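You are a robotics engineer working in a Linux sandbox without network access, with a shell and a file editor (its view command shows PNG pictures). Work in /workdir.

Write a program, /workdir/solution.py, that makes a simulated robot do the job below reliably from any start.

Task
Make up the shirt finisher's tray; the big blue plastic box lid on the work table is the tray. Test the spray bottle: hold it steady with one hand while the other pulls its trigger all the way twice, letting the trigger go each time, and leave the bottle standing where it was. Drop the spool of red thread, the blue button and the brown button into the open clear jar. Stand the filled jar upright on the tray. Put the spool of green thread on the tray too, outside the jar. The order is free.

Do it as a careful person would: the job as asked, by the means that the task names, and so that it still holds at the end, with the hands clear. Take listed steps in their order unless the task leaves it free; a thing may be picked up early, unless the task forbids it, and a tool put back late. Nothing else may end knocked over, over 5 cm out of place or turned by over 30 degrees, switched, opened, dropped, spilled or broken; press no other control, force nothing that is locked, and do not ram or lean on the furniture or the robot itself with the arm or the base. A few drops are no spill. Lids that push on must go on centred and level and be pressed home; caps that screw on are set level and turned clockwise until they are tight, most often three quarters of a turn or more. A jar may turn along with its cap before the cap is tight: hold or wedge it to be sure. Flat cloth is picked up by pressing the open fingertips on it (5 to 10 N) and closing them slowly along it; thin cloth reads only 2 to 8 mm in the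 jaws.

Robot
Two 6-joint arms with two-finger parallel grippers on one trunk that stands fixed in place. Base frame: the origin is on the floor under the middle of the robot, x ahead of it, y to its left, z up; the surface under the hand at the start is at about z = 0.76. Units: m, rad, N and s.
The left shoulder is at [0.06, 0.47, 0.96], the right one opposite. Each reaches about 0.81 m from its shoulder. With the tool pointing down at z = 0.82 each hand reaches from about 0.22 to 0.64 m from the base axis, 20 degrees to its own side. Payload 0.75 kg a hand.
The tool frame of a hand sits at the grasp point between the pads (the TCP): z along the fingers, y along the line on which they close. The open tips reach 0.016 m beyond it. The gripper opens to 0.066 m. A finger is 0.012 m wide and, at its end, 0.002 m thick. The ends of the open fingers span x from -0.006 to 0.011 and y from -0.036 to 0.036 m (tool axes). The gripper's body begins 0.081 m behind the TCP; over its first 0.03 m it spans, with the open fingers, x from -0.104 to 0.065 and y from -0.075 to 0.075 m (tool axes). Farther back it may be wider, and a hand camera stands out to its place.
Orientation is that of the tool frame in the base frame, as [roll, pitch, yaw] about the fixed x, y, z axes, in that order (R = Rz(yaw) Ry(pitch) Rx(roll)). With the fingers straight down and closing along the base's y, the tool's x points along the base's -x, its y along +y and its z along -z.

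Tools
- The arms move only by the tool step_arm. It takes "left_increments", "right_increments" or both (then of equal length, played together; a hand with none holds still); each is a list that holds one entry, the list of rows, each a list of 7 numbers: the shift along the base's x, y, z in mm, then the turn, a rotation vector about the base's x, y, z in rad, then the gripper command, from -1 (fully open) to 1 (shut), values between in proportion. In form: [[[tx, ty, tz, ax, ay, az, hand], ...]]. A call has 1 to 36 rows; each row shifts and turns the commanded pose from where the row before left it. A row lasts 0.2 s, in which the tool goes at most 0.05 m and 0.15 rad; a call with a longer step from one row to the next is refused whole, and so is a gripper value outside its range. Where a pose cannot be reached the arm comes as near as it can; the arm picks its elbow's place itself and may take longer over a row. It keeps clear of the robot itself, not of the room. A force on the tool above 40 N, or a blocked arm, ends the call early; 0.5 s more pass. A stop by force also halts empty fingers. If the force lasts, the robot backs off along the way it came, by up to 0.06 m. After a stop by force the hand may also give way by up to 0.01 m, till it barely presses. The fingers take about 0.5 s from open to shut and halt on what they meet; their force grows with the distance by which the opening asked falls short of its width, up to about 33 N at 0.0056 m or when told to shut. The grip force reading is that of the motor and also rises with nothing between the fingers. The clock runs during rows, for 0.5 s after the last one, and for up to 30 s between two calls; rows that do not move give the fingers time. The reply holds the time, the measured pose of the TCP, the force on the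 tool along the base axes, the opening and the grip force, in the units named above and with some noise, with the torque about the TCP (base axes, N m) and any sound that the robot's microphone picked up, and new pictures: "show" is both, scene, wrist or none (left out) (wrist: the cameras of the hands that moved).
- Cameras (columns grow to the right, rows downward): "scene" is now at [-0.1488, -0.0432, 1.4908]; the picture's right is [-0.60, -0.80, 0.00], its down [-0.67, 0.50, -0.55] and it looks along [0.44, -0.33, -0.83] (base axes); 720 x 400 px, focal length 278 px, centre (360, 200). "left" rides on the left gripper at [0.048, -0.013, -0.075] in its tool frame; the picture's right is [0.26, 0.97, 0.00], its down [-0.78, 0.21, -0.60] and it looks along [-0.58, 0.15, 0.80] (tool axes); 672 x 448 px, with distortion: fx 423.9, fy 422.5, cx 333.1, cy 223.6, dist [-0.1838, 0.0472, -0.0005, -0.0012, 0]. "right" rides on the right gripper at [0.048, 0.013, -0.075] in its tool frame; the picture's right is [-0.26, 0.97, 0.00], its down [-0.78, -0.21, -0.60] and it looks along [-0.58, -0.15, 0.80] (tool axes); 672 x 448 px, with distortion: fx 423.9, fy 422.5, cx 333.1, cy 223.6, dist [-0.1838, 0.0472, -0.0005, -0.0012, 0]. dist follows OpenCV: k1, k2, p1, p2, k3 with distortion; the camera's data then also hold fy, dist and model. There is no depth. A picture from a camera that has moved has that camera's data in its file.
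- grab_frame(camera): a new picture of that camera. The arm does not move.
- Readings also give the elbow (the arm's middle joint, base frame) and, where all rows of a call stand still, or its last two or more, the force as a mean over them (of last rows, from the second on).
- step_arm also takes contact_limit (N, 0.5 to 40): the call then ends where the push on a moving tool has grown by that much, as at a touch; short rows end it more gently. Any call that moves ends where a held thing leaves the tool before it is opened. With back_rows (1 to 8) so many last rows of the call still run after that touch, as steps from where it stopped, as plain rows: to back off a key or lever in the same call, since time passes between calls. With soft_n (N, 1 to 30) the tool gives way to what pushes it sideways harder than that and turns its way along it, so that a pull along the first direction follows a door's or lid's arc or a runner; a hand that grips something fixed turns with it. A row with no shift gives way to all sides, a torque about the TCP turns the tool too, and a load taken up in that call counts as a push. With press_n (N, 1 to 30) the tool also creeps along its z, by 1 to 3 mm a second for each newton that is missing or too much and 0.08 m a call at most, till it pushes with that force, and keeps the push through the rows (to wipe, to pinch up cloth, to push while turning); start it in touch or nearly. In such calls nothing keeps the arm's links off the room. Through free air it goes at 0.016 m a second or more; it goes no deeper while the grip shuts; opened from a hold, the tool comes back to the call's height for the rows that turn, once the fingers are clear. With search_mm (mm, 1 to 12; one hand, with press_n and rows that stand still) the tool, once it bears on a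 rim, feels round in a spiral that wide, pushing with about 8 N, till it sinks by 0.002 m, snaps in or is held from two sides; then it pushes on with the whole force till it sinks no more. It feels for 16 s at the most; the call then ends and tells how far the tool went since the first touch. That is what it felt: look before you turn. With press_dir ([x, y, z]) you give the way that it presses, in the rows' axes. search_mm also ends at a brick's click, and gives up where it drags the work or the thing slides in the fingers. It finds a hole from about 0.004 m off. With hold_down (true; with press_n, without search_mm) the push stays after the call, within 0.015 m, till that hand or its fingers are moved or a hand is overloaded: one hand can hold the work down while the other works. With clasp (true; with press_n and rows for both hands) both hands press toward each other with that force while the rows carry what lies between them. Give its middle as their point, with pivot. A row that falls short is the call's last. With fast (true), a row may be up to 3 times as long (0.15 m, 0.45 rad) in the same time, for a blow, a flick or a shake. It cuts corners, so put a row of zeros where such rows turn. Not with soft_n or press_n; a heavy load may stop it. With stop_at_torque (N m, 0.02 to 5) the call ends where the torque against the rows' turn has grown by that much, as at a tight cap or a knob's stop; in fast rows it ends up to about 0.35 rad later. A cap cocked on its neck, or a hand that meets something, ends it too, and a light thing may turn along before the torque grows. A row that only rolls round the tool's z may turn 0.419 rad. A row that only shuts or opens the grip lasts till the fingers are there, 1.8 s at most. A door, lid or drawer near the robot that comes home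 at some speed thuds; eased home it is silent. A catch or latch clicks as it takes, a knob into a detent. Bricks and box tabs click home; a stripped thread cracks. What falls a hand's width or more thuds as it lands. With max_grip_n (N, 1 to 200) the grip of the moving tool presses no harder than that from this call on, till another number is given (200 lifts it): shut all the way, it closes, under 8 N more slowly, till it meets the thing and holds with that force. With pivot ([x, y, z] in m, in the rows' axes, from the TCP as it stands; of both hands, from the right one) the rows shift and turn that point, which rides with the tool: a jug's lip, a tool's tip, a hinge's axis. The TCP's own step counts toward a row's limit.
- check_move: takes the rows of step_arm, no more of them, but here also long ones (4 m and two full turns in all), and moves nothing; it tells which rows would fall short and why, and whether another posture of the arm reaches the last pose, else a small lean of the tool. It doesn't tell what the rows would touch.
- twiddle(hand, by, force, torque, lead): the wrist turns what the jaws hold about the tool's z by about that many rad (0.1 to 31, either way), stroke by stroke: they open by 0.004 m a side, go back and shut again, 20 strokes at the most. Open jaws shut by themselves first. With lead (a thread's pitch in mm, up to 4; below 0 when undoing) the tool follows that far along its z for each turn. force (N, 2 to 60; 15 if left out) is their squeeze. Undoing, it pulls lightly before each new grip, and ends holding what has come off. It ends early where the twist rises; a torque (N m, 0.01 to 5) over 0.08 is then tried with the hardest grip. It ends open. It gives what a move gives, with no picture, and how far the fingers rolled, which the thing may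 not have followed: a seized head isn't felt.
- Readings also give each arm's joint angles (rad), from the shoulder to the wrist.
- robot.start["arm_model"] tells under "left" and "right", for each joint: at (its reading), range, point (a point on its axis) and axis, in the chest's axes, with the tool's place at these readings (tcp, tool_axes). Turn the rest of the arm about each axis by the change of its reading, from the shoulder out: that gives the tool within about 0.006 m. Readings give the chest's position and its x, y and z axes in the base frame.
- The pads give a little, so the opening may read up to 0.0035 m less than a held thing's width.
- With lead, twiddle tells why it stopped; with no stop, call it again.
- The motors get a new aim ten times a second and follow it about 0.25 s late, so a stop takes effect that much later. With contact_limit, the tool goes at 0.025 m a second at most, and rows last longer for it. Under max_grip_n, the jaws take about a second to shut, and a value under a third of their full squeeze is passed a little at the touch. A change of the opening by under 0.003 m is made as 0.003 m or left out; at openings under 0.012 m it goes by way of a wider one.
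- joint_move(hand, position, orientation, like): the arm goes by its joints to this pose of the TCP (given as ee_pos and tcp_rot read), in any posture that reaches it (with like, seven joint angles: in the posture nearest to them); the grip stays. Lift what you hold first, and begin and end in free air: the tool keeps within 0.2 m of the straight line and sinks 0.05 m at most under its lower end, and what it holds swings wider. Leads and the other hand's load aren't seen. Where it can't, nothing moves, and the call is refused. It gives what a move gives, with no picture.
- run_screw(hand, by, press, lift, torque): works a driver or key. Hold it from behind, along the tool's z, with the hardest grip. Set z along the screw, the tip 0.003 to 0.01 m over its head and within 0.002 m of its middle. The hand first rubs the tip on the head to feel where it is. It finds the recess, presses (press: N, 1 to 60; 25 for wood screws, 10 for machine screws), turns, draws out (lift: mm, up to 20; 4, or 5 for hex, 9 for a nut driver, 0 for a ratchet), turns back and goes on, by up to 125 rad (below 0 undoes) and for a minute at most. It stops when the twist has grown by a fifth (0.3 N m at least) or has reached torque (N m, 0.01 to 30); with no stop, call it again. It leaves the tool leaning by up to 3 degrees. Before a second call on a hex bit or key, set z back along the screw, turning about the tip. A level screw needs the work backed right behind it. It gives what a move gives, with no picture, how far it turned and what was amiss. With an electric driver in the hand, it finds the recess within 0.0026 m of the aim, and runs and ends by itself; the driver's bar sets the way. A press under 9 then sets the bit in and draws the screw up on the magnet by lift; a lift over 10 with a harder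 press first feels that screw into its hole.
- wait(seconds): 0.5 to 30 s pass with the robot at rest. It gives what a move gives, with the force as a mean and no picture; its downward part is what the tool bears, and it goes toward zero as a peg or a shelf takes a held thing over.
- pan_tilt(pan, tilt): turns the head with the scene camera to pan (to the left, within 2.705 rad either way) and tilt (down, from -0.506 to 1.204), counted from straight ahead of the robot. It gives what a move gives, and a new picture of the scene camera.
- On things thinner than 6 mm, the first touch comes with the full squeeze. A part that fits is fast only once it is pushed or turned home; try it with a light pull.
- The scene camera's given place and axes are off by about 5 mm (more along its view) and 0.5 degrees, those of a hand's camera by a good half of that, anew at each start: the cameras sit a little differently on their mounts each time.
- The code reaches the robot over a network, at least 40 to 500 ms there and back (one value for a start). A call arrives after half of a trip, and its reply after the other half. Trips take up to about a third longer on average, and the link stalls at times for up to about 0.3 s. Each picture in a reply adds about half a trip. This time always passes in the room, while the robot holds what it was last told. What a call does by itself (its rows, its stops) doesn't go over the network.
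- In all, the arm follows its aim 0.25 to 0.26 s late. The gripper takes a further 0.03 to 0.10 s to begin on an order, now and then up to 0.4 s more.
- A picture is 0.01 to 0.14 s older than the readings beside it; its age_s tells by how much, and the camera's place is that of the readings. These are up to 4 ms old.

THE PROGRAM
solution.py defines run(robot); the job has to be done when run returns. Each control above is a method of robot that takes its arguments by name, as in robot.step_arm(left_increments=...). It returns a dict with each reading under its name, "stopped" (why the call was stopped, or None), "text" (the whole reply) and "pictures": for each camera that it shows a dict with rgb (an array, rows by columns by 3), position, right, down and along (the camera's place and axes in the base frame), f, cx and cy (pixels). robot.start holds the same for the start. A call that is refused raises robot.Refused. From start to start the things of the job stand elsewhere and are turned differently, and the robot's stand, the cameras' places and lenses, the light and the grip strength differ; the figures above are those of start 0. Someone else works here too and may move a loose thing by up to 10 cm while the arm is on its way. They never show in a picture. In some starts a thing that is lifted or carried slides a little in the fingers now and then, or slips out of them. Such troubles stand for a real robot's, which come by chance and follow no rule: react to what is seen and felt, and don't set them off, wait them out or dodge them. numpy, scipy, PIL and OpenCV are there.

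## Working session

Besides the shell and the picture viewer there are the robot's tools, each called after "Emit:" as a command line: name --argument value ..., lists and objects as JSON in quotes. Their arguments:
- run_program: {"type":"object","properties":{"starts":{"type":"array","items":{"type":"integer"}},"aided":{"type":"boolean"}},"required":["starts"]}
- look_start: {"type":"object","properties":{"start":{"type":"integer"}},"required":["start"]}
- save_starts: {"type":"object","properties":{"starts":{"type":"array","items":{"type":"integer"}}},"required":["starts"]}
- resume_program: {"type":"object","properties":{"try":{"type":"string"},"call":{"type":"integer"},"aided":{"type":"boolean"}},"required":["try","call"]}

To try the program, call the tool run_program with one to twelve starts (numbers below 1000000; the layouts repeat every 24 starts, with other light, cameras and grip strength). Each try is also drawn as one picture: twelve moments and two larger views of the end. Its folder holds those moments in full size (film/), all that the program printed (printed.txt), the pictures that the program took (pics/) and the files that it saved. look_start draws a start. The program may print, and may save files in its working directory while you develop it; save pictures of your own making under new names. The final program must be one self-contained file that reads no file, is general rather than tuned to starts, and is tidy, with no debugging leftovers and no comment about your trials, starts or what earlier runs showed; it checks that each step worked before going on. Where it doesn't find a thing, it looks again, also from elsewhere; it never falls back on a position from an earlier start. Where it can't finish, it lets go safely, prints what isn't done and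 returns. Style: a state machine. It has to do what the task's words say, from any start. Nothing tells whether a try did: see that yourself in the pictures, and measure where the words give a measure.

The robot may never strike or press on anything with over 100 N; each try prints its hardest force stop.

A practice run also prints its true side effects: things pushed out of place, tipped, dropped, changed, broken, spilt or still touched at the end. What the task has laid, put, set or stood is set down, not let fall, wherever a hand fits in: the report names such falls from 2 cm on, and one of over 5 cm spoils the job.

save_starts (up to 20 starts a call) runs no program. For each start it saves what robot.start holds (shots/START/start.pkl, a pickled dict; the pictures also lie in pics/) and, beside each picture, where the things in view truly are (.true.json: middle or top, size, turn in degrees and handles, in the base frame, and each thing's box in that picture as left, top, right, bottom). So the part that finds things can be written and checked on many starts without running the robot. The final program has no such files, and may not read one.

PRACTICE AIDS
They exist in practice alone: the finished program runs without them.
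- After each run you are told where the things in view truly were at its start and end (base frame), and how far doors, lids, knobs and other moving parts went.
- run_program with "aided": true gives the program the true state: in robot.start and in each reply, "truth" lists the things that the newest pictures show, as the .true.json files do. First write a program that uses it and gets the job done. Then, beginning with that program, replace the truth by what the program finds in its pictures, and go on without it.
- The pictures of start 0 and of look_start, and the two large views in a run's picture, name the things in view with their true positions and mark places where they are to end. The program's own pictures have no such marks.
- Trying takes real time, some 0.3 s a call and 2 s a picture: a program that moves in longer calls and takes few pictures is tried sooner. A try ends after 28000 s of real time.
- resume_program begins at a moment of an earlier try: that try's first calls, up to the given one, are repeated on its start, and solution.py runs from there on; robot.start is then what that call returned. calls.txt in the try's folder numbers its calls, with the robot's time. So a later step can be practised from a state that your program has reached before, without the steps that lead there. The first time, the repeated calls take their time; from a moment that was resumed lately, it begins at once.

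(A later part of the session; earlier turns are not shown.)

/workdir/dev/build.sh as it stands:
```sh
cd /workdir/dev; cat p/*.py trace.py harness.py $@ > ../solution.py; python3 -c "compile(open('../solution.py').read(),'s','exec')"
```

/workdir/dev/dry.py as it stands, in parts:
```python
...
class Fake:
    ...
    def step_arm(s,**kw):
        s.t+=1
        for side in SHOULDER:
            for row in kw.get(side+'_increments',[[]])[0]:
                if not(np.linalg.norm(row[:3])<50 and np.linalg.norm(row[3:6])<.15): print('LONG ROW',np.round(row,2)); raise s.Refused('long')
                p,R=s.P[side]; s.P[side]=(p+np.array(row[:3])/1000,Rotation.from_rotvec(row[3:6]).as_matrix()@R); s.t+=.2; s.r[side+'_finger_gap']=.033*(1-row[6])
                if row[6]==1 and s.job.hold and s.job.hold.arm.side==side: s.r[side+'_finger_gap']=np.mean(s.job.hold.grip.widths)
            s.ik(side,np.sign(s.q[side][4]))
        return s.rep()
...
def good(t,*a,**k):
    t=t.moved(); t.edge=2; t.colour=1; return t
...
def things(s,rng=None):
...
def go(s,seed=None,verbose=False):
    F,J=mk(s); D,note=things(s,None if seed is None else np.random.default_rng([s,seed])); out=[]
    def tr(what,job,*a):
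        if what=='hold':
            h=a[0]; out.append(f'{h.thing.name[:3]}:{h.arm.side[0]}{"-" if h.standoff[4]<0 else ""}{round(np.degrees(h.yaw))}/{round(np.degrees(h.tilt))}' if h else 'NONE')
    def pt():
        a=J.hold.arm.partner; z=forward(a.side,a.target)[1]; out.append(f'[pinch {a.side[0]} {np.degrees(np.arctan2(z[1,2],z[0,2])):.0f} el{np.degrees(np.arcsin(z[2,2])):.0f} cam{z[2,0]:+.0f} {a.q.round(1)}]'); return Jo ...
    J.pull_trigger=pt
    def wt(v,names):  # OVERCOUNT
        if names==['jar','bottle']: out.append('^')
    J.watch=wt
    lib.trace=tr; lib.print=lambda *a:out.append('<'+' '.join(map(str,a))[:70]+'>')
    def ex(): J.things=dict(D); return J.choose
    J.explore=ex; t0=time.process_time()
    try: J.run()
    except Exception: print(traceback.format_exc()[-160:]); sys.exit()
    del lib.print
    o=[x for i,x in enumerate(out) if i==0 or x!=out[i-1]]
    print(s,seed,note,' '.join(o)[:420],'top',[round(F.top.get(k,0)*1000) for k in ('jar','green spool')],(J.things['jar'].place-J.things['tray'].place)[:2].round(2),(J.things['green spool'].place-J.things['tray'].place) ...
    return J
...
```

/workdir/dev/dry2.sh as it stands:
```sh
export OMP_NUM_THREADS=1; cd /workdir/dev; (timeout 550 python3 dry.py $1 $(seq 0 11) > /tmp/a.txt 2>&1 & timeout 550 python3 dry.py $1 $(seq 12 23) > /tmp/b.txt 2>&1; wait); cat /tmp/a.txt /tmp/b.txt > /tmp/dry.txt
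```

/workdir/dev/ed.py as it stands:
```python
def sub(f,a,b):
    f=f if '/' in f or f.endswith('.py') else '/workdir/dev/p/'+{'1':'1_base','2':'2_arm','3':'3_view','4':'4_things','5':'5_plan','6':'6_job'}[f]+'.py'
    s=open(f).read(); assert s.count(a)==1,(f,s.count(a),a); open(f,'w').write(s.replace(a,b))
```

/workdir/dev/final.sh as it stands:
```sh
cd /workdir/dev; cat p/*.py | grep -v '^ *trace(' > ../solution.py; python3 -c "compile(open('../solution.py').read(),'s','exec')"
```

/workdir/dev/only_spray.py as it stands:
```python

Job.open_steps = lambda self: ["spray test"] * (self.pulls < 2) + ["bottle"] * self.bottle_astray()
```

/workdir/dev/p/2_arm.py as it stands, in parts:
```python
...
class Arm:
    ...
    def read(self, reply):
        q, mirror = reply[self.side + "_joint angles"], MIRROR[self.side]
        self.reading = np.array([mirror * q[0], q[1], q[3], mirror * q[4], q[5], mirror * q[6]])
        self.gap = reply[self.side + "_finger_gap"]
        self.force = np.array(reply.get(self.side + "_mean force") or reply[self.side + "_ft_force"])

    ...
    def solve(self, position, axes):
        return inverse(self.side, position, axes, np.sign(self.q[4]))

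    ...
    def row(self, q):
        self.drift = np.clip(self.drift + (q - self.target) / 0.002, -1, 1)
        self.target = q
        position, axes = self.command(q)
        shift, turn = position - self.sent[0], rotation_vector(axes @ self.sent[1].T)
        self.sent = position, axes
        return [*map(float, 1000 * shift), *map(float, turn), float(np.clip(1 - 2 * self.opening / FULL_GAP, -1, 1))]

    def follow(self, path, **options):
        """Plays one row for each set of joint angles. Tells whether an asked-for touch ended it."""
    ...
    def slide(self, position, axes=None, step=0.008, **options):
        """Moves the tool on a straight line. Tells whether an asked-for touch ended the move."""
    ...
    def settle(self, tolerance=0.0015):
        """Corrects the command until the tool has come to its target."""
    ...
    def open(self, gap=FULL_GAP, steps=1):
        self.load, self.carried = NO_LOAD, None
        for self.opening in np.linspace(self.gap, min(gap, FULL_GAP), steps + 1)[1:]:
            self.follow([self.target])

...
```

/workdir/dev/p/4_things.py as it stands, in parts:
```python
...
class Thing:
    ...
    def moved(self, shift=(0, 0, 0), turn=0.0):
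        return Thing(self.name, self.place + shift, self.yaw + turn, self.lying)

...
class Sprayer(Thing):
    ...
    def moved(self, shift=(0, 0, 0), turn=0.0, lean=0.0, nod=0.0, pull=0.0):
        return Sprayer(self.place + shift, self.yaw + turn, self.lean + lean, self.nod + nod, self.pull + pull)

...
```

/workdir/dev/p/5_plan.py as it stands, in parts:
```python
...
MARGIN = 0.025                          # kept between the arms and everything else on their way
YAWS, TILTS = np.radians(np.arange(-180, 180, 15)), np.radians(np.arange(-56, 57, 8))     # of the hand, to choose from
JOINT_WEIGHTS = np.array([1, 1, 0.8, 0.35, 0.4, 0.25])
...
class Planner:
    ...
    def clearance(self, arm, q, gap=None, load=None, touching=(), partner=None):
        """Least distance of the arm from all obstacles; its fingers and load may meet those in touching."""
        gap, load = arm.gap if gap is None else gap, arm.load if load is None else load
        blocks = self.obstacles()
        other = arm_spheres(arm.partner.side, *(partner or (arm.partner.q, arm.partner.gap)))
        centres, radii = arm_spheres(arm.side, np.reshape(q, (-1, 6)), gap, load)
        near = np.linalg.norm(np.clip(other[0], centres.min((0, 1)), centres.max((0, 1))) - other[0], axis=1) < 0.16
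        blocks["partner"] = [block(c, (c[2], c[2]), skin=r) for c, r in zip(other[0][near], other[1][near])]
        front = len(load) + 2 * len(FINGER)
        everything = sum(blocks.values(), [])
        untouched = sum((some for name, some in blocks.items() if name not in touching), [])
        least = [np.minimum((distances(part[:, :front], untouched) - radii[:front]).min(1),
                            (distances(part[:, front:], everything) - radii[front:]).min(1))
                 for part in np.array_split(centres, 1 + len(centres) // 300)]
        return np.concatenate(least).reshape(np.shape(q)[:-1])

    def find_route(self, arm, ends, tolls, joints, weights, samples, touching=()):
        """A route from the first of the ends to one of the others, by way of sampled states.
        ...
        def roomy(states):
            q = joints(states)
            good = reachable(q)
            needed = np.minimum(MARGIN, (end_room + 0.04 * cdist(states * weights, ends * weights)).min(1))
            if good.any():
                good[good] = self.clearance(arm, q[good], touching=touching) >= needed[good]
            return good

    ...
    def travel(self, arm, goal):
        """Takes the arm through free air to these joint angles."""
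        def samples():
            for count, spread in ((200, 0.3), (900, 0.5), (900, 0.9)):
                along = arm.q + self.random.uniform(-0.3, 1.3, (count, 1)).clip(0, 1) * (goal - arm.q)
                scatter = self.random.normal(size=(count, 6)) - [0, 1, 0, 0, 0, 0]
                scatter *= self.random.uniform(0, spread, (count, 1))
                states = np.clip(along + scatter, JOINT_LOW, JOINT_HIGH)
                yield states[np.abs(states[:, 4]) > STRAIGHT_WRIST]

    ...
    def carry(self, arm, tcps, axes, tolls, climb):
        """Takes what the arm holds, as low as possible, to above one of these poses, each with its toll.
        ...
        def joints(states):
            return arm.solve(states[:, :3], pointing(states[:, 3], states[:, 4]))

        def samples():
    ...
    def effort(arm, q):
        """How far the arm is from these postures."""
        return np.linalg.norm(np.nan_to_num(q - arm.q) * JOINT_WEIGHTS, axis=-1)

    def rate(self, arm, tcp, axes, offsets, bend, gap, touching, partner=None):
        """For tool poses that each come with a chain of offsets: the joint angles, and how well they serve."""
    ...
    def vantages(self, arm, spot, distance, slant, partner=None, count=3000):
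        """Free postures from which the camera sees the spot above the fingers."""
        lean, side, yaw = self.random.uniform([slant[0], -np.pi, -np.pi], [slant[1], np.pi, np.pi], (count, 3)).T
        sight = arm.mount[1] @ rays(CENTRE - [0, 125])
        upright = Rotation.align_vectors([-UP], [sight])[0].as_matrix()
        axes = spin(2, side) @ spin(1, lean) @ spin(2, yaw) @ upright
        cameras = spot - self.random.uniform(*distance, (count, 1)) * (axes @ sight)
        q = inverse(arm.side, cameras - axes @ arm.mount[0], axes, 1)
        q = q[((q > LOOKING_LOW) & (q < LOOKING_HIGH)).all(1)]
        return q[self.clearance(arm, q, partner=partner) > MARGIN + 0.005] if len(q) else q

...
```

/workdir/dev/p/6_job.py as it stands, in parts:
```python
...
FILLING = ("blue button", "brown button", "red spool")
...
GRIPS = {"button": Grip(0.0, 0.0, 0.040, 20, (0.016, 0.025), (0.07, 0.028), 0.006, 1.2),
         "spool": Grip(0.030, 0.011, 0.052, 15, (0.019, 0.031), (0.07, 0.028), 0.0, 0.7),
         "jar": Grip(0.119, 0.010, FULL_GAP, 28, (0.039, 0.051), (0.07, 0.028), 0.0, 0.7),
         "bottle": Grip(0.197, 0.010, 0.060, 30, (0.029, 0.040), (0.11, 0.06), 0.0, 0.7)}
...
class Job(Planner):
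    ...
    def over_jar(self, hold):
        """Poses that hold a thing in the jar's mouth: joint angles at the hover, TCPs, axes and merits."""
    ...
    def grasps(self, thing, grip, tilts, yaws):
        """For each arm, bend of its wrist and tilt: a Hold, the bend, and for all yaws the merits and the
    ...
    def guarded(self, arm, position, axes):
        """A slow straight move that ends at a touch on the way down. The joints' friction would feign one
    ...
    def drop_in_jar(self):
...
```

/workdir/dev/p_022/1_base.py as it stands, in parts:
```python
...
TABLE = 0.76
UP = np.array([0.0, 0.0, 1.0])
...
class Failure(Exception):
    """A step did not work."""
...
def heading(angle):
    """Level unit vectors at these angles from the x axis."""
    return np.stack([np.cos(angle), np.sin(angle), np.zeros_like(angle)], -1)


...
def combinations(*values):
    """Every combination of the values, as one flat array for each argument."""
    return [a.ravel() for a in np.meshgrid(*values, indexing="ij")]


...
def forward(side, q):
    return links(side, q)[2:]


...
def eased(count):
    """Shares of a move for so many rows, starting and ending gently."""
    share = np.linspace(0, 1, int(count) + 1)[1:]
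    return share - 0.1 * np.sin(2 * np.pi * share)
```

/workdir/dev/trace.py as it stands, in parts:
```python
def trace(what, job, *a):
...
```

```bash
cd /workdir/dev; cp -r p p_024; python3 - <<'E'
from ed import sub
sub('5','''        """A route from the first of the ends to one of the others, by way of sampled states.
        joints turns states into joint angles."""''','''        """A route from the first of the ends to one of the others, by way of sampled states, and that goal's
        number. joints turns states into joint angles."""''')
sub('5','return nodes[route]','return nodes[route], route[-1] - 1')
sub('5','route = self.find_route(arm, np.array','route, _ = self.find_route(arm, np.array')
sub('5','''to above one of these poses, each with its toll.
''','''to above one of these poses, and returns its number.
''')
sub('5','''        route = self.find_route(arm, ends, tolls[usable], joints, np.array([2, 2, 4, 0.2, 0.4]), samples(),
                                ("table",) if climb or arm.carried.kind == "bottle" else ("table", "tray"))''',
'''        route, goal = self.find_route(arm, ends, tolls[usable], joints, np.array([2, 2, 4, 0.2, 0.4]), samples(),
                                      ("table",) if climb or arm.carried.kind == "bottle" else ("table", "tray"))''')
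sub('5','''            arm.follow(joints(a + eased(count)[:, None] * (b - a)))
''','''            arm.follow(joints(a + eased(count)[:, None] * (b - a)))
        return usable[goal]
''')
sub('1','''    """A step did not work."""
''','''    """A step did not work."""


class NoRoute(Failure):
    """A move could not be planned; nothing has moved."""
''')
sub('5','raise Failure(f"no free route','raise NoRoute(f"no free route')
sub('5','raise Failure("there is no place to set it down")','raise NoRoute("there is no place to take it to")')
sub('6','''        for hold, bend, merit, standoffs, _ in self.grasps(thing, GRIPS[thing.kind], TILTS, yaws):''',
'''        for hold, bend, merit, standoffs, _ in self.grasps(thing, GRIPS[thing.kind], TILTS, yaws):''')
sub('6','''                merit += self.over_jar(hold)[-1].max()
''','''                q, _, _, dropping = self.over_jar(hold)
                merit += (dropping - 0.3 * cdist(standoffs * JOINT_WEIGHTS, q * JOINT_WEIGHTS)).max(1)
''')
sub('5','''        return q, merit
''','''        return np.nan_to_num(q), merit
''')
sub('6','''    def drop_in_jar(self):
        hold, arm, name = self.hold, self.hold.arm, self.hold.thing.name
        q, tcp, axes, merit = self.over_jar(hold)
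        best = (merit - 0.3 * self.effort(arm, q)).argmax()
        if not np.isfinite(merit[best]):
            raise Failure("the jar's mouth is out of reach")
        offset = tcp[best] - self.things["jar"].place
        self.travel(arm, q[best])
''','''    def drop_in_jar(self):
        hold, arm, name = self.hold, self.hold.arm, self.hold.thing.name
        tcp, axes = self.bring_to_jar(hold)
        offset = tcp - self.things["jar"].place
''')
sub('6','''        arm.slide(tcp + 0.02 * UP, axes[best], 0.005)
        arm.settle()
        self.guarded(arm, tcp, axes[best])
''','''        arm.slide(tcp + 0.02 * UP, axes, 0.005)
        arm.settle()
        self.guarded(arm, tcp, axes)
''')
sub('6','''    def let_go(self, arm):''','''    def bring_to_jar(self, hold):
        """Takes a thing to above the jar's mouth, and returns the pose for dropping it. Where there is room,
        it is carried low and raised on an arc only beside the jar."""
        arm = hold.arm
        q, tcp, axes, merit = self.over_jar(hold)
        merit -= 0.3 * self.effort(arm, q)
        some = np.argsort(-merit)[:min(8, np.isfinite(merit).sum())]
        if not len(some):
            raise Failure("the jar's mouth is out of reach")
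        which, radius, side = combinations(some, [0.08, 0.12], YAWS[::2])
        angle = np.pi / 2 * np.r_[0, eased(12)][:, None, None]
        climb = (tcp[which] + HOVER - forward(arm.side, arm.target)[0]) * UP
        arcs = tcp[which] + HOVER + np.cos(angle) * radius[:, None] * heading(side) + (np.sin(angle) - 1) * climb
        arcs = arm.solve(arcs, axes[which])
        free = np.flatnonzero(np.abs(np.diff(arcs, axis=0)).max((0, 2)) < 0.25)
        free = free[self.clearance(arm, arcs[:, free], touching=("table", "tray")).min(0) > 0.015]
        try:
            best = free[self.carry(arm, forward(arm.side, arcs[0, free])[0], axes[which[free]], -merit[which[free]])]
        except NoRoute:
            trace("no arc", self)
            self.travel(arm, q[some[0]])
            return tcp[some[0]], axes[some[0]]
        arm.follow(arcs[1:, best])
        return tcp[which[best]], axes[which[best]]

    def let_go(self, arm):''')
sub('5','def carry(self, arm, tcps, axes, tolls, climb):','def carry(self, arm, tcps, axes, tolls, climb=0.0):')
sub('6','''offsets = [0.04 * UP, 0 * UP]
        q, merit = self.rate(hold.arm, tcp, axes, offsets, bend''','''q, merit = self.rate(hold.arm, tcp, axes, [HOVER, 0 * UP], bend''')
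sub('6','''        arm.slide(tcp + 0.04 * UP)
''','''        arm.slide(tcp + HOVER)
''')
sub('6','''CARRY_HEIGHT = 0.045
''','''CARRY_HEIGHT = 0.045
HOVER = 0.04 * UP                       # this far over the jar's mouth the hand stops to look
''')
E
grep -n "nan_to_num" p/*.py | cut -c1-170
```

```text
p/5_plan.py:133:        return np.linalg.norm(np.nan_to_num(q - arm.q) * JOINT_WEIGHTS, axis=-1)
p/5_plan.py:138:        good = reachable(q).all(0) & (np.abs(np.diff(np.nan_to_num(q), axis=0)).max((0, 2)) < 0.7)
p/5_plan.py:147:        return np.nan_to_num(q), merit
p/5_plan.py:226:        shown *= reachable(postures) & (self.clearance(arm, np.nan_to_num(postures)) > 0.01)
```

```bash
cd /workdir/dev; python3 - <<'E'
from ed import sub
sub('5','np.linalg.norm(np.nan_to_num(q - arm.q) * JOINT_WEIGHTS, axis=-1)','np.linalg.norm((q - arm.q) * JOINT_WEIGHTS, axis=-1)')
sub('5','(np.abs(np.diff(np.nan_to_num(q), axis=0))','(np.abs(np.diff(q, axis=0))')
sub('5','''        gap, load = arm.gap if gap is None else gap''','''        if not np.size(q):
            return np.zeros(np.shape(q)[:-1])
        gap, load = arm.gap if gap is None else gap''')
sub('5','''            if good.any():
                good[good] = self.clearance(arm, q[good], touching=touching) >= needed[good]
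''','''            good[good] = self.clearance(arm, q[good], touching=touching) >= needed[good]
''')
sub('5',''' > MARGIN + 0.005] if len(q) else q''',''' > MARGIN + 0.005]''')
s=open('dry.py').read()
s=s.replace("""                if row[6]==1 and s.job.hold""","""                a=[a for a in s.arms if a.side==side][0]
                if a.carried and a.carried.name in FILLING and 'jar' in s.job.things:
                    c=s.P[side][0]+a.load@s.P[side][1].T; away=np.linalg.norm((c.mean(0)-s.job.things['jar'].place)[:2])>.015
                    h=s.__dict__.setdefault('hi',np.zeros(2)); h[int(c[:,2].min()>TABLE+.075)]+=away*(.2+.9*(row is kw[side+'_increments'][0][-1]))
                if row[6]==1 and s.job.hold""")
s=s.replace("""        if what=='hold':""","""        if what=='no arc': out.append('NOARC')
        if what=='hold':""")
s=s.replace("f't{F.t:.0f} cpu","f'low {F.hi[0]:.1f} high {F.hi[1]:.1f} tops {[round(100*F.top.get(k,0)) for k in FILLING]}' if hasattr(F,'hi') else '',f't{F.t:.0f} cpu")
open('dry.py','w').write(s)
E
cat > dsum.sh <<'E'
echo done $(grep -c "job is done" /tmp/dry.txt) noarc $(grep -o NOARC /tmp/dry.txt | wc -l) $(grep -o "low [0-9.]* high [0-9.]*" /tmp/dry.txt | awk '{a+=$2;b+=$4} END {print "low",a/NR,"high",b/NR}')
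E
sh dry2.sh -; sh dsum.sh; sed 's/ None//; s/jar:.*low/ low/' /tmp/dry.txt | cut -c1-170; mv p p_new; cp -r p_024 p; sh dry2.sh -; sh dsum.sh; rm -r p; mv p_new p
```

```text
done 24 noarc 0 low 20.75 high 4.24167
0  blu:r-60/24 ^ bro:r-75/-16 ^ red:r120/-32 ^  low 18.5 high 4.0 tops [18, 18, 16] t407 cpu3
1  blu:r120/0 ^ bro:r-30/-8 ^ red:r165/-16 ^  low 14.6 high 4.4 tops [18, 18, 16] t374 cpu2
2  blu:r15/0 ^ bro:r15/-8 ^ red:r135/-24 ^  low 16.4 high 4.6 tops [18, 18, 16] t396 cpu2
3  blu:r-15/0 ^ bro:r-45/-24 ^ red:r105/-16  low 21.2 high 4.2 tops [18, 18, 16] t394 cpu2
4  blu:r-60/0 ^ bro:r-105/0 ^ red:r165/0 ^  low 16.4 high 4.6 tops [18, 18, 16] t364 cpu2
5  NONE bro:r-90/-16 ^ NONE red:r135/-16 ^ blu:r135/-32 ^  low 26.0 high 4.0 tops [18, 18, 16] t400 cpu2
6  blu:r120/0 ^ bro:r-75/-32 ^ red:r90/-16 ^  low 29.8 high 4.0 tops [18, 18, 16] t401 cpu2
7  blu:r150/0 ^ bro:r75/-8 ^ red:r150/-16 ^  low 30.1 high 4.4 tops [18, 18, 16] t402 cpu2
8  blu:r-75/-8 ^ bro:r-15/-8 ^ red:r150/0 ^  low 24.1 high 4.6 tops [18, 18, 16] t392 cpu2
9  blu:r-75/-32 ^ bro:r-120/0 ^ red:r150/0 ^  low 18.0 high 4.2 tops [18, 18, 16] t426 cpu2
10  blu:r-45/-8 ^ bro:r-60/-16 ^ red:r165/-32 ^  low 16.8 high 4.0 tops [18, 18, 16] t393 cpu2
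11  blu:r135/-8 ^ bro:r-90/-32 ^ red:r105/0 ^  low 17.4 high 4.0 tops [18, 18, 16] t425 cpu2
12  blu:r-60/-16 ^ bro:r0/0 ^ red:r-60/-32 ^  low 17.4 high 4.2 tops [18, 18, 16] t365 cpu2
13  blu:r120/-16 ^ bro:r120/0 ^ red:r-165/0 ^  low 17.6 high 4.2 tops [18, 18, 16] t376 cpu2
14  blu:r75/0 ^ bro:r-15/0 ^ red:r120/-8 ^  low 27.1 high 4.6 tops [18, 18, 16] t409 cpu2
15  blu:r165/0 bro:r120/0 ^ red:r165/-8 ^  low 16.8 high 4.6 tops [18, 18, 16] t373 cpu2
16  blu:r-75/-32 ^ bro:r105/-16 ^ red:r165/-16 ^  low 17.0 high 3.8 tops [18, 18, 16] t382 cpu2
17  blu:r0/-24 ^ bro:r45/-8 ^ red:r0/0 ^  low 21.4 high 4.2 tops [18, 18, 16] t393 cpu2
18  blu:r135/-24 ^ bro:r45/0 ^ red:r45/-8 ^  low 30.7 high 4.2 tops [17, 18, 16] t414 cpu2
19  blu:r-90/-16 ^ bro:r-120/-32 ^ red:r-90/8 ^  low 16.4 high 3.8 tops [18, 18, 16] t442 cpu3
20  blu:r135/0 ^ bro:r60/0 ^ red:r135/-16 ^  low 20.4 high 4.6 tops [18, 18, 16] t400 cpu2
21  blu:r90/0 ^ bro:r30/-8 ^ red:r120/-8 ^  low 28.4 high 4.2 tops [18, 18, 16] t410 cpu2
22  blu:r-75/-32 ^ bro:r-105/0 ^ red:r135/-8 ^  low 17.2 high 4.2 tops [18, 18, 16] t408 cpu2
23  blu:r165/0 ^ bro:r-60/-16 ^ red:r135/-16 ^  low 18.3 high 4.2 tops [18, 18, 16] t417 cpu2
done 24 noarc 0 low 10.9792 high 17.4167
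```

```bash
cd /workdir/dev; for s in 1 2 3; do sh dry2.sh $s; sh dsum.sh; grep -v "job is done" /tmp/dry.txt | cut -c1-260; grep -c "LONG ROW" /tmp/dry.txt; done; ls *prep*; ls ../runs | cut -c1-3 | uniq -c | awk '{printf "%s:%s ",$2,$1}'; sh final.sh; python3 unused.py; sh build.sh
```

```text
done 24 noarc 0 low 20.75 high 4.23333
0
done 24 noarc 0 low 21.6792 high 4.4125
0
done 24 noarc 0 low 20.8292 high 4.28333
0
x_prep.py
004:1 005:2 006:1 007:4 008:1 009:1 010:1 011:3 012:4 013:4 014:4 015:6 016:8 017:7 018:12 019:6 020:7 021:1 022:6 023:7 024:7 attr angle 517
1831 lines; over 120: 0 max 120
```

Emit:
run_program --starts '[88,81,90,94,96,101,103]' --aided true

```text
start 88: the program ran to its end; ended at 630 s after 317 calls; force stops 0; side effects: none; picture: runs/025_start88/film.png
truly, at the start (base frame, m): spray bottle middle [0.41, -0.06, 0.86], turned -180.0 degrees; spray trigger middle [0.375, -0.079, 0.967], turned to -0.0 degrees (shut 0.0, open 20.0); thread spool middle [0.31, -0.074, 0.781], turned -81.0 degrees; pin jar middle [0.356, -0.211, 0.826], turned -169.0 degrees; button middle [0.281, -0.259, 0.762], turned 76.0 degrees; button middle [0.261, -0.191, 0.762], turned 1.0 degrees; box lid middle [0.6, -0.14, 0.772], turned -90.0 degrees; thread spool middle [0.342, 0.017, 0.781], turned -16.0 degrees; spray head middle [0.398, -0.064, 0.892], turned 180.0 degrees; iron heat dial middle [0.307, 0.507, 0.853], turned to 0.0 degrees (shut 0.0, open 270.0); iron middle [0.3, 0.505, 0.867], turned -166.0 degrees; folded white shirt middle [0.417, 0.29, 0.795], its own corners (two of the hem, then the upper outer ends) [[0.584, 0.317, 0.792], [0.581, 0.262, 0.793], [0.52, 0.307, 0.791], [0.516, 0.264, 0.796]],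 the middle of its top edge [0.606, 0.287, 0.789], 26% lying open; stiff black shirt middle [0.458, 0.31, 0.779], turned -87.0 degrees; hang tag middle [0.516, 0.304, 0.803], its own corners [[0.55, 0.269, 0.8], [0.528, 0.351, 0.8], [0.483, 0.339, 0.803], [0.505, 0.257, 0.803]], 100% lying open
truly, at the end (base frame, m): spray bottle middle [0.418, -0.062, 0.86], turned -171.0 degrees; spray trigger middle [0.386, -0.086, 0.967], turned to -0.0 degrees (shut 0.0, open 20.0); thread spool middle [0.541, -0.171, 0.806], turned -52.0 degrees; pin jar middle [0.536, -0.168, 0.845], turned -136.0 degrees; button middle [0.525, -0.15, 0.785], turned 132.0 degrees; button middle [0.517, -0.161, 0.789], turned 23.0 degrees; box lid middle [0.6, -0.14, 0.772], turned -90.0 degrees; thread spool middle [0.635, -0.232, 0.801], turned 29.0 degrees; iron heat dial middle [0.307, 0.507, 0.853], turned to 0.0 degrees (shut 0.0, open 270.0); iron middle [0.3, 0.505, 0.867], turned -166.0 degrees; folded white shirt middle [0.417, 0.29, 0.795], its own corners (two of the hem, then the upper outer ends) [[0.584, 0.317, 0.792], [0.581, 0.262, 0.793], [0.52, 0.307, 0.791], [0.516, 0.264, 0.796]], the middle of its top edge [0.606, 0.287, 0.789], 26% lying open; stiff black shirt middle [0.458, 0.31, 0.779], turned -87.0 degrees; hang tag middle [0.516, 0.304, 0.803], its own corners [[0.55, 0.269, 0.8], [0.528, 0.351, 0.8], [0.483, 0.339, 0.803], [0.505, 0.257, 0.803]], 100% lying open
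truly, parts that move: spray trigger turns from 0 (shut) to 20 (open) degrees: -0 at the start, -0 to 20 on the way, -0 at the end; iron heat dial turns from 0 (shut) to 270 (open) degrees: 0 at the start, 0 to 0 on the way, 0 at the end
The job is done.
cpu 47

start 81: the program ran to its end; ended at 649 s after 207 calls; force stops 0; side effects: none; picture: runs/025_start81/film.png
truly, at the start (base frame, m): spray bottle middle [0.41, -0.06, 0.86], turned 180.0 degrees; spray trigger middle [0.375, -0.079, 0.967], turned to -0.0 degrees (shut 0.0, open 20.0); thread spool middle [0.299, -0.229, 0.781], turned -21.0 degrees; pin jar middle [0.278, -0.12, 0.826], turned 25.0 degrees; button middle [0.368, -0.128, 0.762], turned -104.0 degrees; button middle [0.444, -0.359, 0.762], turned -10.0 degrees; box lid middle [0.6, -0.14, 0.772], turned -90.0 degrees; thread spool middle [0.419, 0.034, 0.781], turned -44.0 degrees; spray head middle [0.398, -0.064, 0.892], turned 180.0 degrees; cloth offcut middle [0.249, 0.147, 0.761], its own corners [[0.234, 0.176, 0.76], [0.227, 0.093, 0.76], [0.269, 0.107, 0.761], [0.264, 0.207, 0.761]], 100% lying open; folded white shirt middle [0.417, 0.289, 0.795], its own corners (two of the hem, then the upper outer ends) [[0.585, 0.317, 0.792], [0.581, 0.262, 0.793], [0.52, 0.307, 0.791], [0.516, 0.264, 0.796]], the middle of its top edge [0.607, 0.287, 0.789], 26% lying open; stiff black shirt middle [0.445, 0.278, 0.766], turned -89.0 degrees; tag string middle [0.541, 0.247, 0.802]; stiff black shirt middle [0.458, 0.31, 0.779], turned -87.0 degrees
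truly, at the end (base frame, m): spray bottle middle [0.41, -0.06, 0.86], turned 180.0 degrees; spray trigger middle [0.375, -0.079, 0.967], turned to -0.0 degrees (shut 0.0, open 20.0); thread spool middle [0.299, -0.229, 0.781], turned -21.0 degrees; pin jar middle [0.278, -0.12, 0.826], turned 25.0 degrees; button middle [0.368, -0.128, 0.762], turned -104.0 degrees; button middle [0.444, -0.359, 0.762], turned -10.0 degrees; box lid middle [0.6, -0.14, 0.772], turned -90.0 degrees; thread spool middle [0.419, 0.034, 0.781], turned -44.0 degrees; iron heat dial middle [0.307, 0.507, 0.853], turned to 0.0 degrees (shut 0.0, open 270.0); iron middle [0.3, 0.505, 0.867], turned -166.0 degrees; folded white shirt middle [0.417, 0.289, 0.795], its own corners (two of the hem, then the upper outer ends) [[0.585, 0.317, 0.792], [0.581, 0.262, 0.793], [0.52, 0.307, 0.791], [0.516, 0.264, 0.796]], the middle of its top edge [0.607, 0.287, 0.789], 26% lying open; stiff black shirt middle [0.458, 0.31, 0.779], turned -87.0 degrees; hang tag middle [0.516, 0.304, 0.803], its own corners [[0.55, 0.269, 0.8], [0.528, 0.351, 0.8], [0.483, 0.339, 0.803], [0.505, 0.257, 0.803]], 100% lying open
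truly, parts that move: spray trigger turns from 0 (shut) to 20 (open) degrees: -0 at the start, -0 to -0 on the way, -0 at the end; iron heat dial turns from 0 (shut) to 270 (open) degrees: 0 at the start, 0 to 0 on the way, 0 at the end
looking: not found: tray
looking: not found: tray
looking: not found: tray
looking: not found: tray
looking: not found: tray
looking: not found: tray
looking: not found: tray
Not done: blue button, brown button, red spool, jar, green spool, spray test
cpu 44

start 90: the program ran to its end; ended at 791 s after 356 calls; force stops 0; side effects: none; picture: runs/025_start90/film.png
truly, at the start (base frame, m): spray bottle middle [0.41, -0.06, 0.86], turned 180.0 degrees; spray trigger middle [0.375, -0.079, 0.967], turned to -0.0 degrees (shut 0.0, open 20.0); thread spool middle [0.242, -0.106, 0.781], turned -14.0 degrees; pin jar middle [0.376, -0.164, 0.826], turned -5.0 degrees; button middle [0.307, -0.181, 0.762], turned 170.0 degrees; button middle [0.337, -0.324, 0.762], turned -107.0 degrees; box lid middle [0.6, -0.14, 0.772], turned -90.0 degrees; thread spool middle [0.397, 0.01, 0.781], turned 62.0 degrees; spray head middle [0.398, -0.064, 0.892], turned 180.0 degrees; iron heat dial middle [0.307, 0.507, 0.853], turned to 0.0 degrees (shut 0.0, open 270.0); iron middle [0.3, 0.505, 0.867], turned -166.0 degrees; folded white shirt middle [0.417, 0.289, 0.795], its own corners (two of the hem, then the upper outer ends) [[0.585, 0.317, 0.792], [0.581, 0.262, 0.793], [0.52, 0.307, 0.791], [0.516, 0.264, 0.796]], the middle of its top edge [0.607, 0.287, 0.789], 26% lying open; stiff black shirt middle [0.458, 0.31, 0.779], turned -87.0 degrees; hang tag middle [0.516, 0.304, 0.803], its own corners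 [[0.55, 0.269, 0.8], [0.528, 0.351, 0.8], [0.483, 0.339, 0.803], [0.505, 0.257, 0.803]], 100% lying open
truly, at the end (base frame, m): spray bottle middle [0.417, -0.057, 0.86], turned -179.0 degrees; spray trigger middle [0.382, -0.076, 0.967], turned to -0.0 degrees (shut 0.0, open 20.0); thread spool middle [0.54, -0.107, 0.807], turned -106.0 degrees; pin jar middle [0.539, -0.112, 0.845], turned -65.0 degrees; button middle [0.558, -0.111, 0.785], turned 25.0 degrees; button middle [0.528, -0.093, 0.794], turned -110.0 degrees; box lid middle [0.6, -0.14, 0.772], turned -90.0 degrees; thread spool middle [0.521, -0.225, 0.801], turned 62.0 degrees; iron heat dial middle [0.307, 0.507, 0.853], turned to 0.0 degrees (shut 0.0, open 270.0); iron middle [0.3, 0.505, 0.867], turned -166.0 degrees; folded white shirt middle [0.417, 0.289, 0.795], its own corners (two of the hem, then the upper outer ends) [[0.585, 0.317, 0.792], [0.581, 0.262, 0.793], [0.52, 0.307, 0.791], [0.516, 0.264, 0.796]], the middle of its top edge [0.607, 0.287, 0.789], 26% lying open; stiff black shirt middle [0.458, 0.31, 0.779], turned -87.0 degrees; hang tag middle [0.516, 0.304, 0.803], its own corners [[0.55, 0.269, 0.8], [0.528, 0.351, 0.8], [0.483, 0.339, 0.803], [0.505, 0.257, 0.803]], 100% lying open
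truly, parts that move: spray trigger turns from 0 (shut) to 20 (open) degrees: -0 at the start, -0 to 20 on the way, -0 at the end; iron heat dial turns from 0 (shut) to 270 (open) degrees: 0 at the start, 0 to 0 on the way, 0 at the end
green spool: the right hand touched something on its way
The job is done.
cpu 54

start 94: the program ran to its end; ended at 833 s after 339 calls; force stops 0; side effects: none; picture: runs/025_start94/film.png
truly, at the start (base frame, m): spray bottle middle [0.41, -0.11, 0.86], turned -180.0 degrees; spray trigger middle [0.375, -0.129, 0.967], turned to -0.0 degrees (shut 0.0, open 20.0); thread spool middle [0.288, -0.13, 0.781], turned 54.0 degrees; pin jar middle [0.358, -0.253, 0.826], turned 175.0 degrees; button middle [0.274, -0.304, 0.762], turned 13.0 degrees; button middle [0.41, -0.357, 0.762], turned 96.0 degrees; box lid middle [0.6, -0.19, 0.772], turned -90.0 degrees; thread spool middle [0.26, -0.068, 0.781], turned -35.0 degrees; iron heat dial middle [0.307, 0.457, 0.853], turned to 0.0 degrees (shut 0.0, open 270.0); iron middle [0.3, 0.455, 0.867], turned -166.0 degrees; spray head middle [0.398, -0.114, 0.892], turned 180.0 degrees; folded white shirt middle [0.417, 0.24, 0.795], its own corners (two of the hem, then the upper outer ends) [[0.584, 0.267, 0.792], [0.581, 0.212, 0.793], [0.52, 0.257, 0.791], [0.516, 0.214, 0.796]], the middle of its top edge [0.606, 0.237, 0.789], 26% lying open; hang tag middle [0.516, 0.254, 0.803], its own corners [[0.55, 0.219, 0.8], [0.528, 0.301, 0.8], [0.483, 0.289, 0.803], [0.505, 0.207, 0.803]], 100% lying open; stiff black shirt middle [0.458, 0.26, 0.779], turned -87.0 degrees; tag string middle [0.541, 0.197, 0.802]
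truly, at the end (base frame, m): spray bottle middle [0.414, -0.109, 0.86], turned -179.0 degrees; spray trigger middle [0.379, -0.128, 0.967], turned to -0.0 degrees (shut 0.0, open 20.0); thread spool middle [0.533, -0.158, 0.807], turned 7.0 degrees; pin jar middle [0.54, -0.16, 0.845], turned 73.0 degrees; button middle [0.559, -0.153, 0.785], turned -77.0 degrees; button middle [0.546, -0.179, 0.785], turned 157.0 degrees; box lid middle [0.6, -0.19, 0.772], turned -90.0 degrees; thread spool middle [0.525, -0.278, 0.801], turned -95.0 degrees; iron heat dial middle [0.307, 0.457, 0.853], turned to 0.0 degrees (shut 0.0, open 270.0); iron middle [0.3, 0.455, 0.867], turned -166.0 degrees; spray head middle [0.403, -0.113, 0.892], turned -179.0 degrees; folded white shirt middle [0.417, 0.24, 0.795], its own corners (two of the hem, then the upper outer ends) [[0.584, 0.267, 0.792], [0.581, 0.212, 0.793], [0.52, 0.257, 0.791], [0.516, 0.214, 0.796]], the middle of its top edge [0.606, 0.237, 0.789], 26% lying open
truly, parts that move: spray trigger turns from 0 (shut) to 20 (open) degrees: -0 at the start, -0 to 20 on the way, -0 at the end; iron heat dial turns from 0 (shut) to 270 (open) degrees: 0 at the start, 0 to 0 on the way, 0 at the end
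jar: the right arm stopped in row 15 (right hand): the held thing left the tool; the commanded pose is now the
The job is done.
cpu 54

start 96: the program ran to its end; ended at 748 s after 347 calls; force stops 0; side effects: none; picture: runs/025_start96/film.png
truly, at the start (base frame, m): spray bottle middle [0.41, -0.11, 0.86], turned 180.0 degrees; spray trigger middle [0.375, -0.129, 0.967], turned to -0.0 degrees (shut 0.0, open 20.0); thread spool middle [0.31, -0.149, 0.781], turned -165.0 degrees; pin jar middle [0.337, -0.226, 0.826], turned -86.0 degrees; button middle [0.262, -0.234, 0.762], turned -87.0 degrees; button middle [0.365, -0.313, 0.762], turned -10.0 degrees; box lid middle [0.6, -0.19, 0.772], turned -90.0 degrees; thread spool middle [0.341, -0.027, 0.781], turned 89.0 degrees; iron middle [0.3, 0.455, 0.867], turned -166.0 degrees; iron heat dial middle [0.307, 0.457, 0.853], turned to 0.0 degrees (shut 0.0, open 270.0); spray head middle [0.398, -0.114, 0.892], turned 180.0 degrees; folded white shirt middle [0.417, 0.239, 0.795], its own corners (two of the hem, then the upper outer ends) [[0.585, 0.267, 0.792], [0.581, 0.212, 0.793], [0.52, 0.257, 0.791], [0.516, 0.214, 0.796]], the middle of its top edge [0.607, 0.237, 0.789], 26% lying open; stiff black shirt middle [0.458, 0.26, 0.779], turned -87.0 degrees; hang tag middle [0.516, 0.254, 0.803], its own corners [[0.55, 0.219, 0.8], [0.528, 0.301, 0.8], [0.483, 0.289, 0.803], [0.505, 0.207, 0.803]], 100% lying open; tag string middle [0.541, 0.197, 0.802]
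truly, at the end (base frame, m): spray bottle middle [0.412, -0.109, 0.86], turned -178.0 degrees; spray trigger middle [0.378, -0.129, 0.967], turned to -0.0 degrees (shut 0.0, open 20.0); thread spool middle [0.544, -0.215, 0.809], turned -157.0 degrees; pin jar middle [0.536, -0.221, 0.845], turned -127.0 degrees; button middle [0.536, -0.238, 0.785], turned -124.0 degrees; button middle [0.54, -0.211, 0.785], turned 18.0 degrees; box lid middle [0.6, -0.19, 0.772], turned -90.0 degrees; thread spool middle [0.631, -0.278, 0.801], turned 147.0 degrees; iron heat dial middle [0.307, 0.457, 0.853], turned to 0.0 degrees (shut 0.0, open 270.0); iron middle [0.3, 0.455, 0.867], turned -166.0 degrees; spray head middle [0.401, -0.114, 0.892], turned -178.0 degrees; folded white shirt middle [0.417, 0.239, 0.795], its own corners (two of the hem, then the upper outer ends) [[0.585, 0.267, 0.792], [0.581, 0.212, 0.793], [0.52, 0.257, 0.791], [0.516, 0.214, 0.796]], the middle of its top edge [0.607, 0.237, 0.789], 26% lying open
truly, parts that move: spray trigger turns from 0 (shut) to 20 (open) degrees: -0 at the start, -0 to 20 on the way, -0 at the end; iron heat dial turns from 0 (shut) to 270 (open) degrees: 0 at the start, 0 to 0 on the way, 0 at the end
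jar: the right arm stopped in row 8 (right hand): the held thing left the tool; the commanded pose is now the 
green spool: it is no longer where it was
The job is done.
cpu 54

start 101: the program ran to its end; ended at 770 s after 349 calls; force stops 0; side effects: none; picture: runs/025_start101/film.png
truly, at the start (base frame, m): spray bottle middle [0.41, -0.11, 0.86], turned -180.0 degrees; spray trigger middle [0.375, -0.129, 0.967], turned to -0.0 degrees (shut 0.0, open 20.0); thread spool middle [0.298, -0.207, 0.781], turned -5.0 degrees; pin jar middle [0.393, -0.235, 0.826], turned -105.0 degrees; button middle [0.331, -0.223, 0.762], turned 53.0 degrees; button middle [0.39, -0.329, 0.762], turned 147.0 degrees; box lid middle [0.6, -0.19, 0.772], turned -90.0 degrees; thread spool middle [0.377, -0.037, 0.781], turned -146.0 degrees; spray head middle [0.398, -0.114, 0.892], turned 180.0 degrees; cloth offcut middle [0.249, 0.097, 0.761], its own corners [[0.234, 0.126, 0.76], [0.227, 0.043, 0.76], [0.269, 0.057, 0.761], [0.264, 0.157, 0.761]], 100% lying open; folded white shirt middle [0.417, 0.24, 0.795], its own corners (two of the hem, then the upper outer ends) [[0.584, 0.267, 0.792], [0.581, 0.212, 0.793], [0.52, 0.257, 0.791], [0.516, 0.214, 0.796]], the middle of its top edge [0.606, 0.237, 0.789], 26% lying open; stiff black shirt middle [0.445, 0.228, 0.766], turned -89.0 degrees; tag string middle [0.541, 0.197, 0.802]; stiff black shirt middle [0.458, 0.26, 0.779], turned -87.0 degrees; hang tag middle [0.516, 0.254, 0.803], its own corners [[0.55, 0.219, 0.8], [0.528, 0.301, 0.8], [0.483, 0.289, 0.803], [0.505, 0.207, 0.803]], 100% lying open
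truly, at the end (base frame, m): spray bottle middle [0.414, -0.108, 0.86], turned -178.0 degrees; spray trigger middle [0.38, -0.128, 0.967], turned to -0.0 degrees (shut 0.0, open 20.0); thread spool middle [0.533, -0.234, 0.805], turned 123.0 degrees; pin jar middle [0.537, -0.218, 0.845], turned -124.0 degrees; button middle [0.543, -0.21, 0.785], turned 66.0 degrees; box lid middle [0.6, -0.19, 0.772], turned -90.0 degrees; thread spool middle [0.627, -0.276, 0.801], turned -72.0 degrees; iron heat dial middle [0.307, 0.457, 0.853], turned to 0.0 degrees (shut 0.0, open 270.0); iron middle [0.3, 0.455, 0.867], turned -166.0 degrees; spray head middle [0.403, -0.113, 0.892], turned -178.0 degrees; folded white shirt middle [0.417, 0.24, 0.795], its own corners (two of the hem, then the upper outer ends) [[0.584, 0.267, 0.792], [0.581, 0.212, 0.793], [0.52, 0.257, 0.791], [0.516, 0.214, 0.796]], the middle of its top edge [0.606, 0.237, 0.789], 26% lying open
truly, parts that move: spray trigger turns from 0 (shut) to 20 (open) degrees: -0 at the start, -0 to 20 on the way, -0 at the end; iron heat dial turns from 0 (shut) to 270 (open) degrees: 0 at the start, 0 to 0 on the way, 0 at the end
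brown button: it is no longer where it was
The job is done.
cpu 51

start 103: the program ran to its end; ended at 696 s after 326 calls; force stops 0; side effects: none; picture: runs/025_start103/film.png
truly, at the start (base frame, m): spray bottle middle [0.41, -0.06, 0.86], turned 180.0 degrees; spray trigger middle [0.375, -0.079, 0.967], turned to -0.0 degrees (shut 0.0, open 20.0); thread spool middle [0.313, -0.146, 0.781], turned -45.0 degrees; pin jar middle [0.389, -0.176, 0.826], turned -6.0 degrees; button middle [0.28, -0.1, 0.762], turned 8.0 degrees; box lid middle [0.6, -0.14, 0.772], turned -90.0 degrees; thread spool middle [0.256, -0.022, 0.781], turned 15.0 degrees; iron heat dial middle [0.307, 0.507, 0.853], turned to 0.0 degrees (shut 0.0, open 270.0); iron middle [0.3, 0.505, 0.867], turned -166.0 degrees; spray head middle [0.398, -0.064, 0.892], turned 180.0 degrees; folded white shirt middle [0.417, 0.289, 0.795], its own corners (two of the hem, then the upper outer ends) [[0.585, 0.317, 0.792], [0.581, 0.262, 0.793], [0.52, 0.307, 0.791], [0.516, 0.264, 0.796]], the middle of its top edge [0.607, 0.287, 0.789], 26% lying open; stiff black shirt middle [0.458, 0.31, 0.779], turned -87.0 degrees; hang tag middle [0.516, 0.304, 0.803], its own corners [[0.55, 0.269, 0.8], [0.528, 0.351, 0.8], [0.483, 0.339, 0.803], [0.505, 0.257, 0.803]], 100% lying open
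truly, at the end (base frame, m): spray bottle middle [0.409, -0.066, 0.86], turned -180.0 degrees; spray trigger middle [0.374, -0.085, 0.967], turned to -0.0 degrees (shut 0.0, open 20.0); thread spool middle [0.536, -0.112, 0.811], turned 63.0 degrees; pin jar middle [0.537, -0.11, 0.845], turned -96.0 degrees; button middle [0.534, -0.112, 0.785], turned -82.0 degrees; button middle [0.552, -0.124, 0.787], turned 103.0 degrees; box lid middle [0.6, -0.14, 0.772], turned -90.0 degrees; thread spool middle [0.523, -0.225, 0.801], turned -45.0 degrees; iron heat dial middle [0.307, 0.507, 0.853], turned to 0.0 degrees (shut 0.0, open 270.0); iron middle [0.3, 0.505, 0.867], turned -166.0 degrees; folded white shirt middle [0.417, 0.289, 0.795], its own corners (two of the hem, then the upper outer ends) [[0.585, 0.317, 0.792], [0.581, 0.262, 0.793], [0.52, 0.307, 0.791], [0.516, 0.264, 0.796]], the middle of its top edge [0.607, 0.287, 0.789], 26% lying open; stiff black shirt middle [0.458, 0.31, 0.779], turned -87.0 degrees; hang tag middle [0.516, 0.304, 0.803], its own corners [[0.55, 0.269, 0.8], [0.528, 0.351, 0.8], [0.483, 0.339, 0.803], [0.505, 0.257, 0.803]], 100% lying open; stiff black shirt middle [0.445, 0.278, 0.766], turned -89.0 degrees
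truly, parts that move: spray trigger turns from 0 (shut) to 20 (open) degrees: -0 at the start, -0 to 20 on the way, -0 at the end; iron heat dial turns from 0 (shut) to 270 (open) degrees: 0 at the start, 0 to 0 on the way, 0 at the end
The job is done.
cpu 48
```

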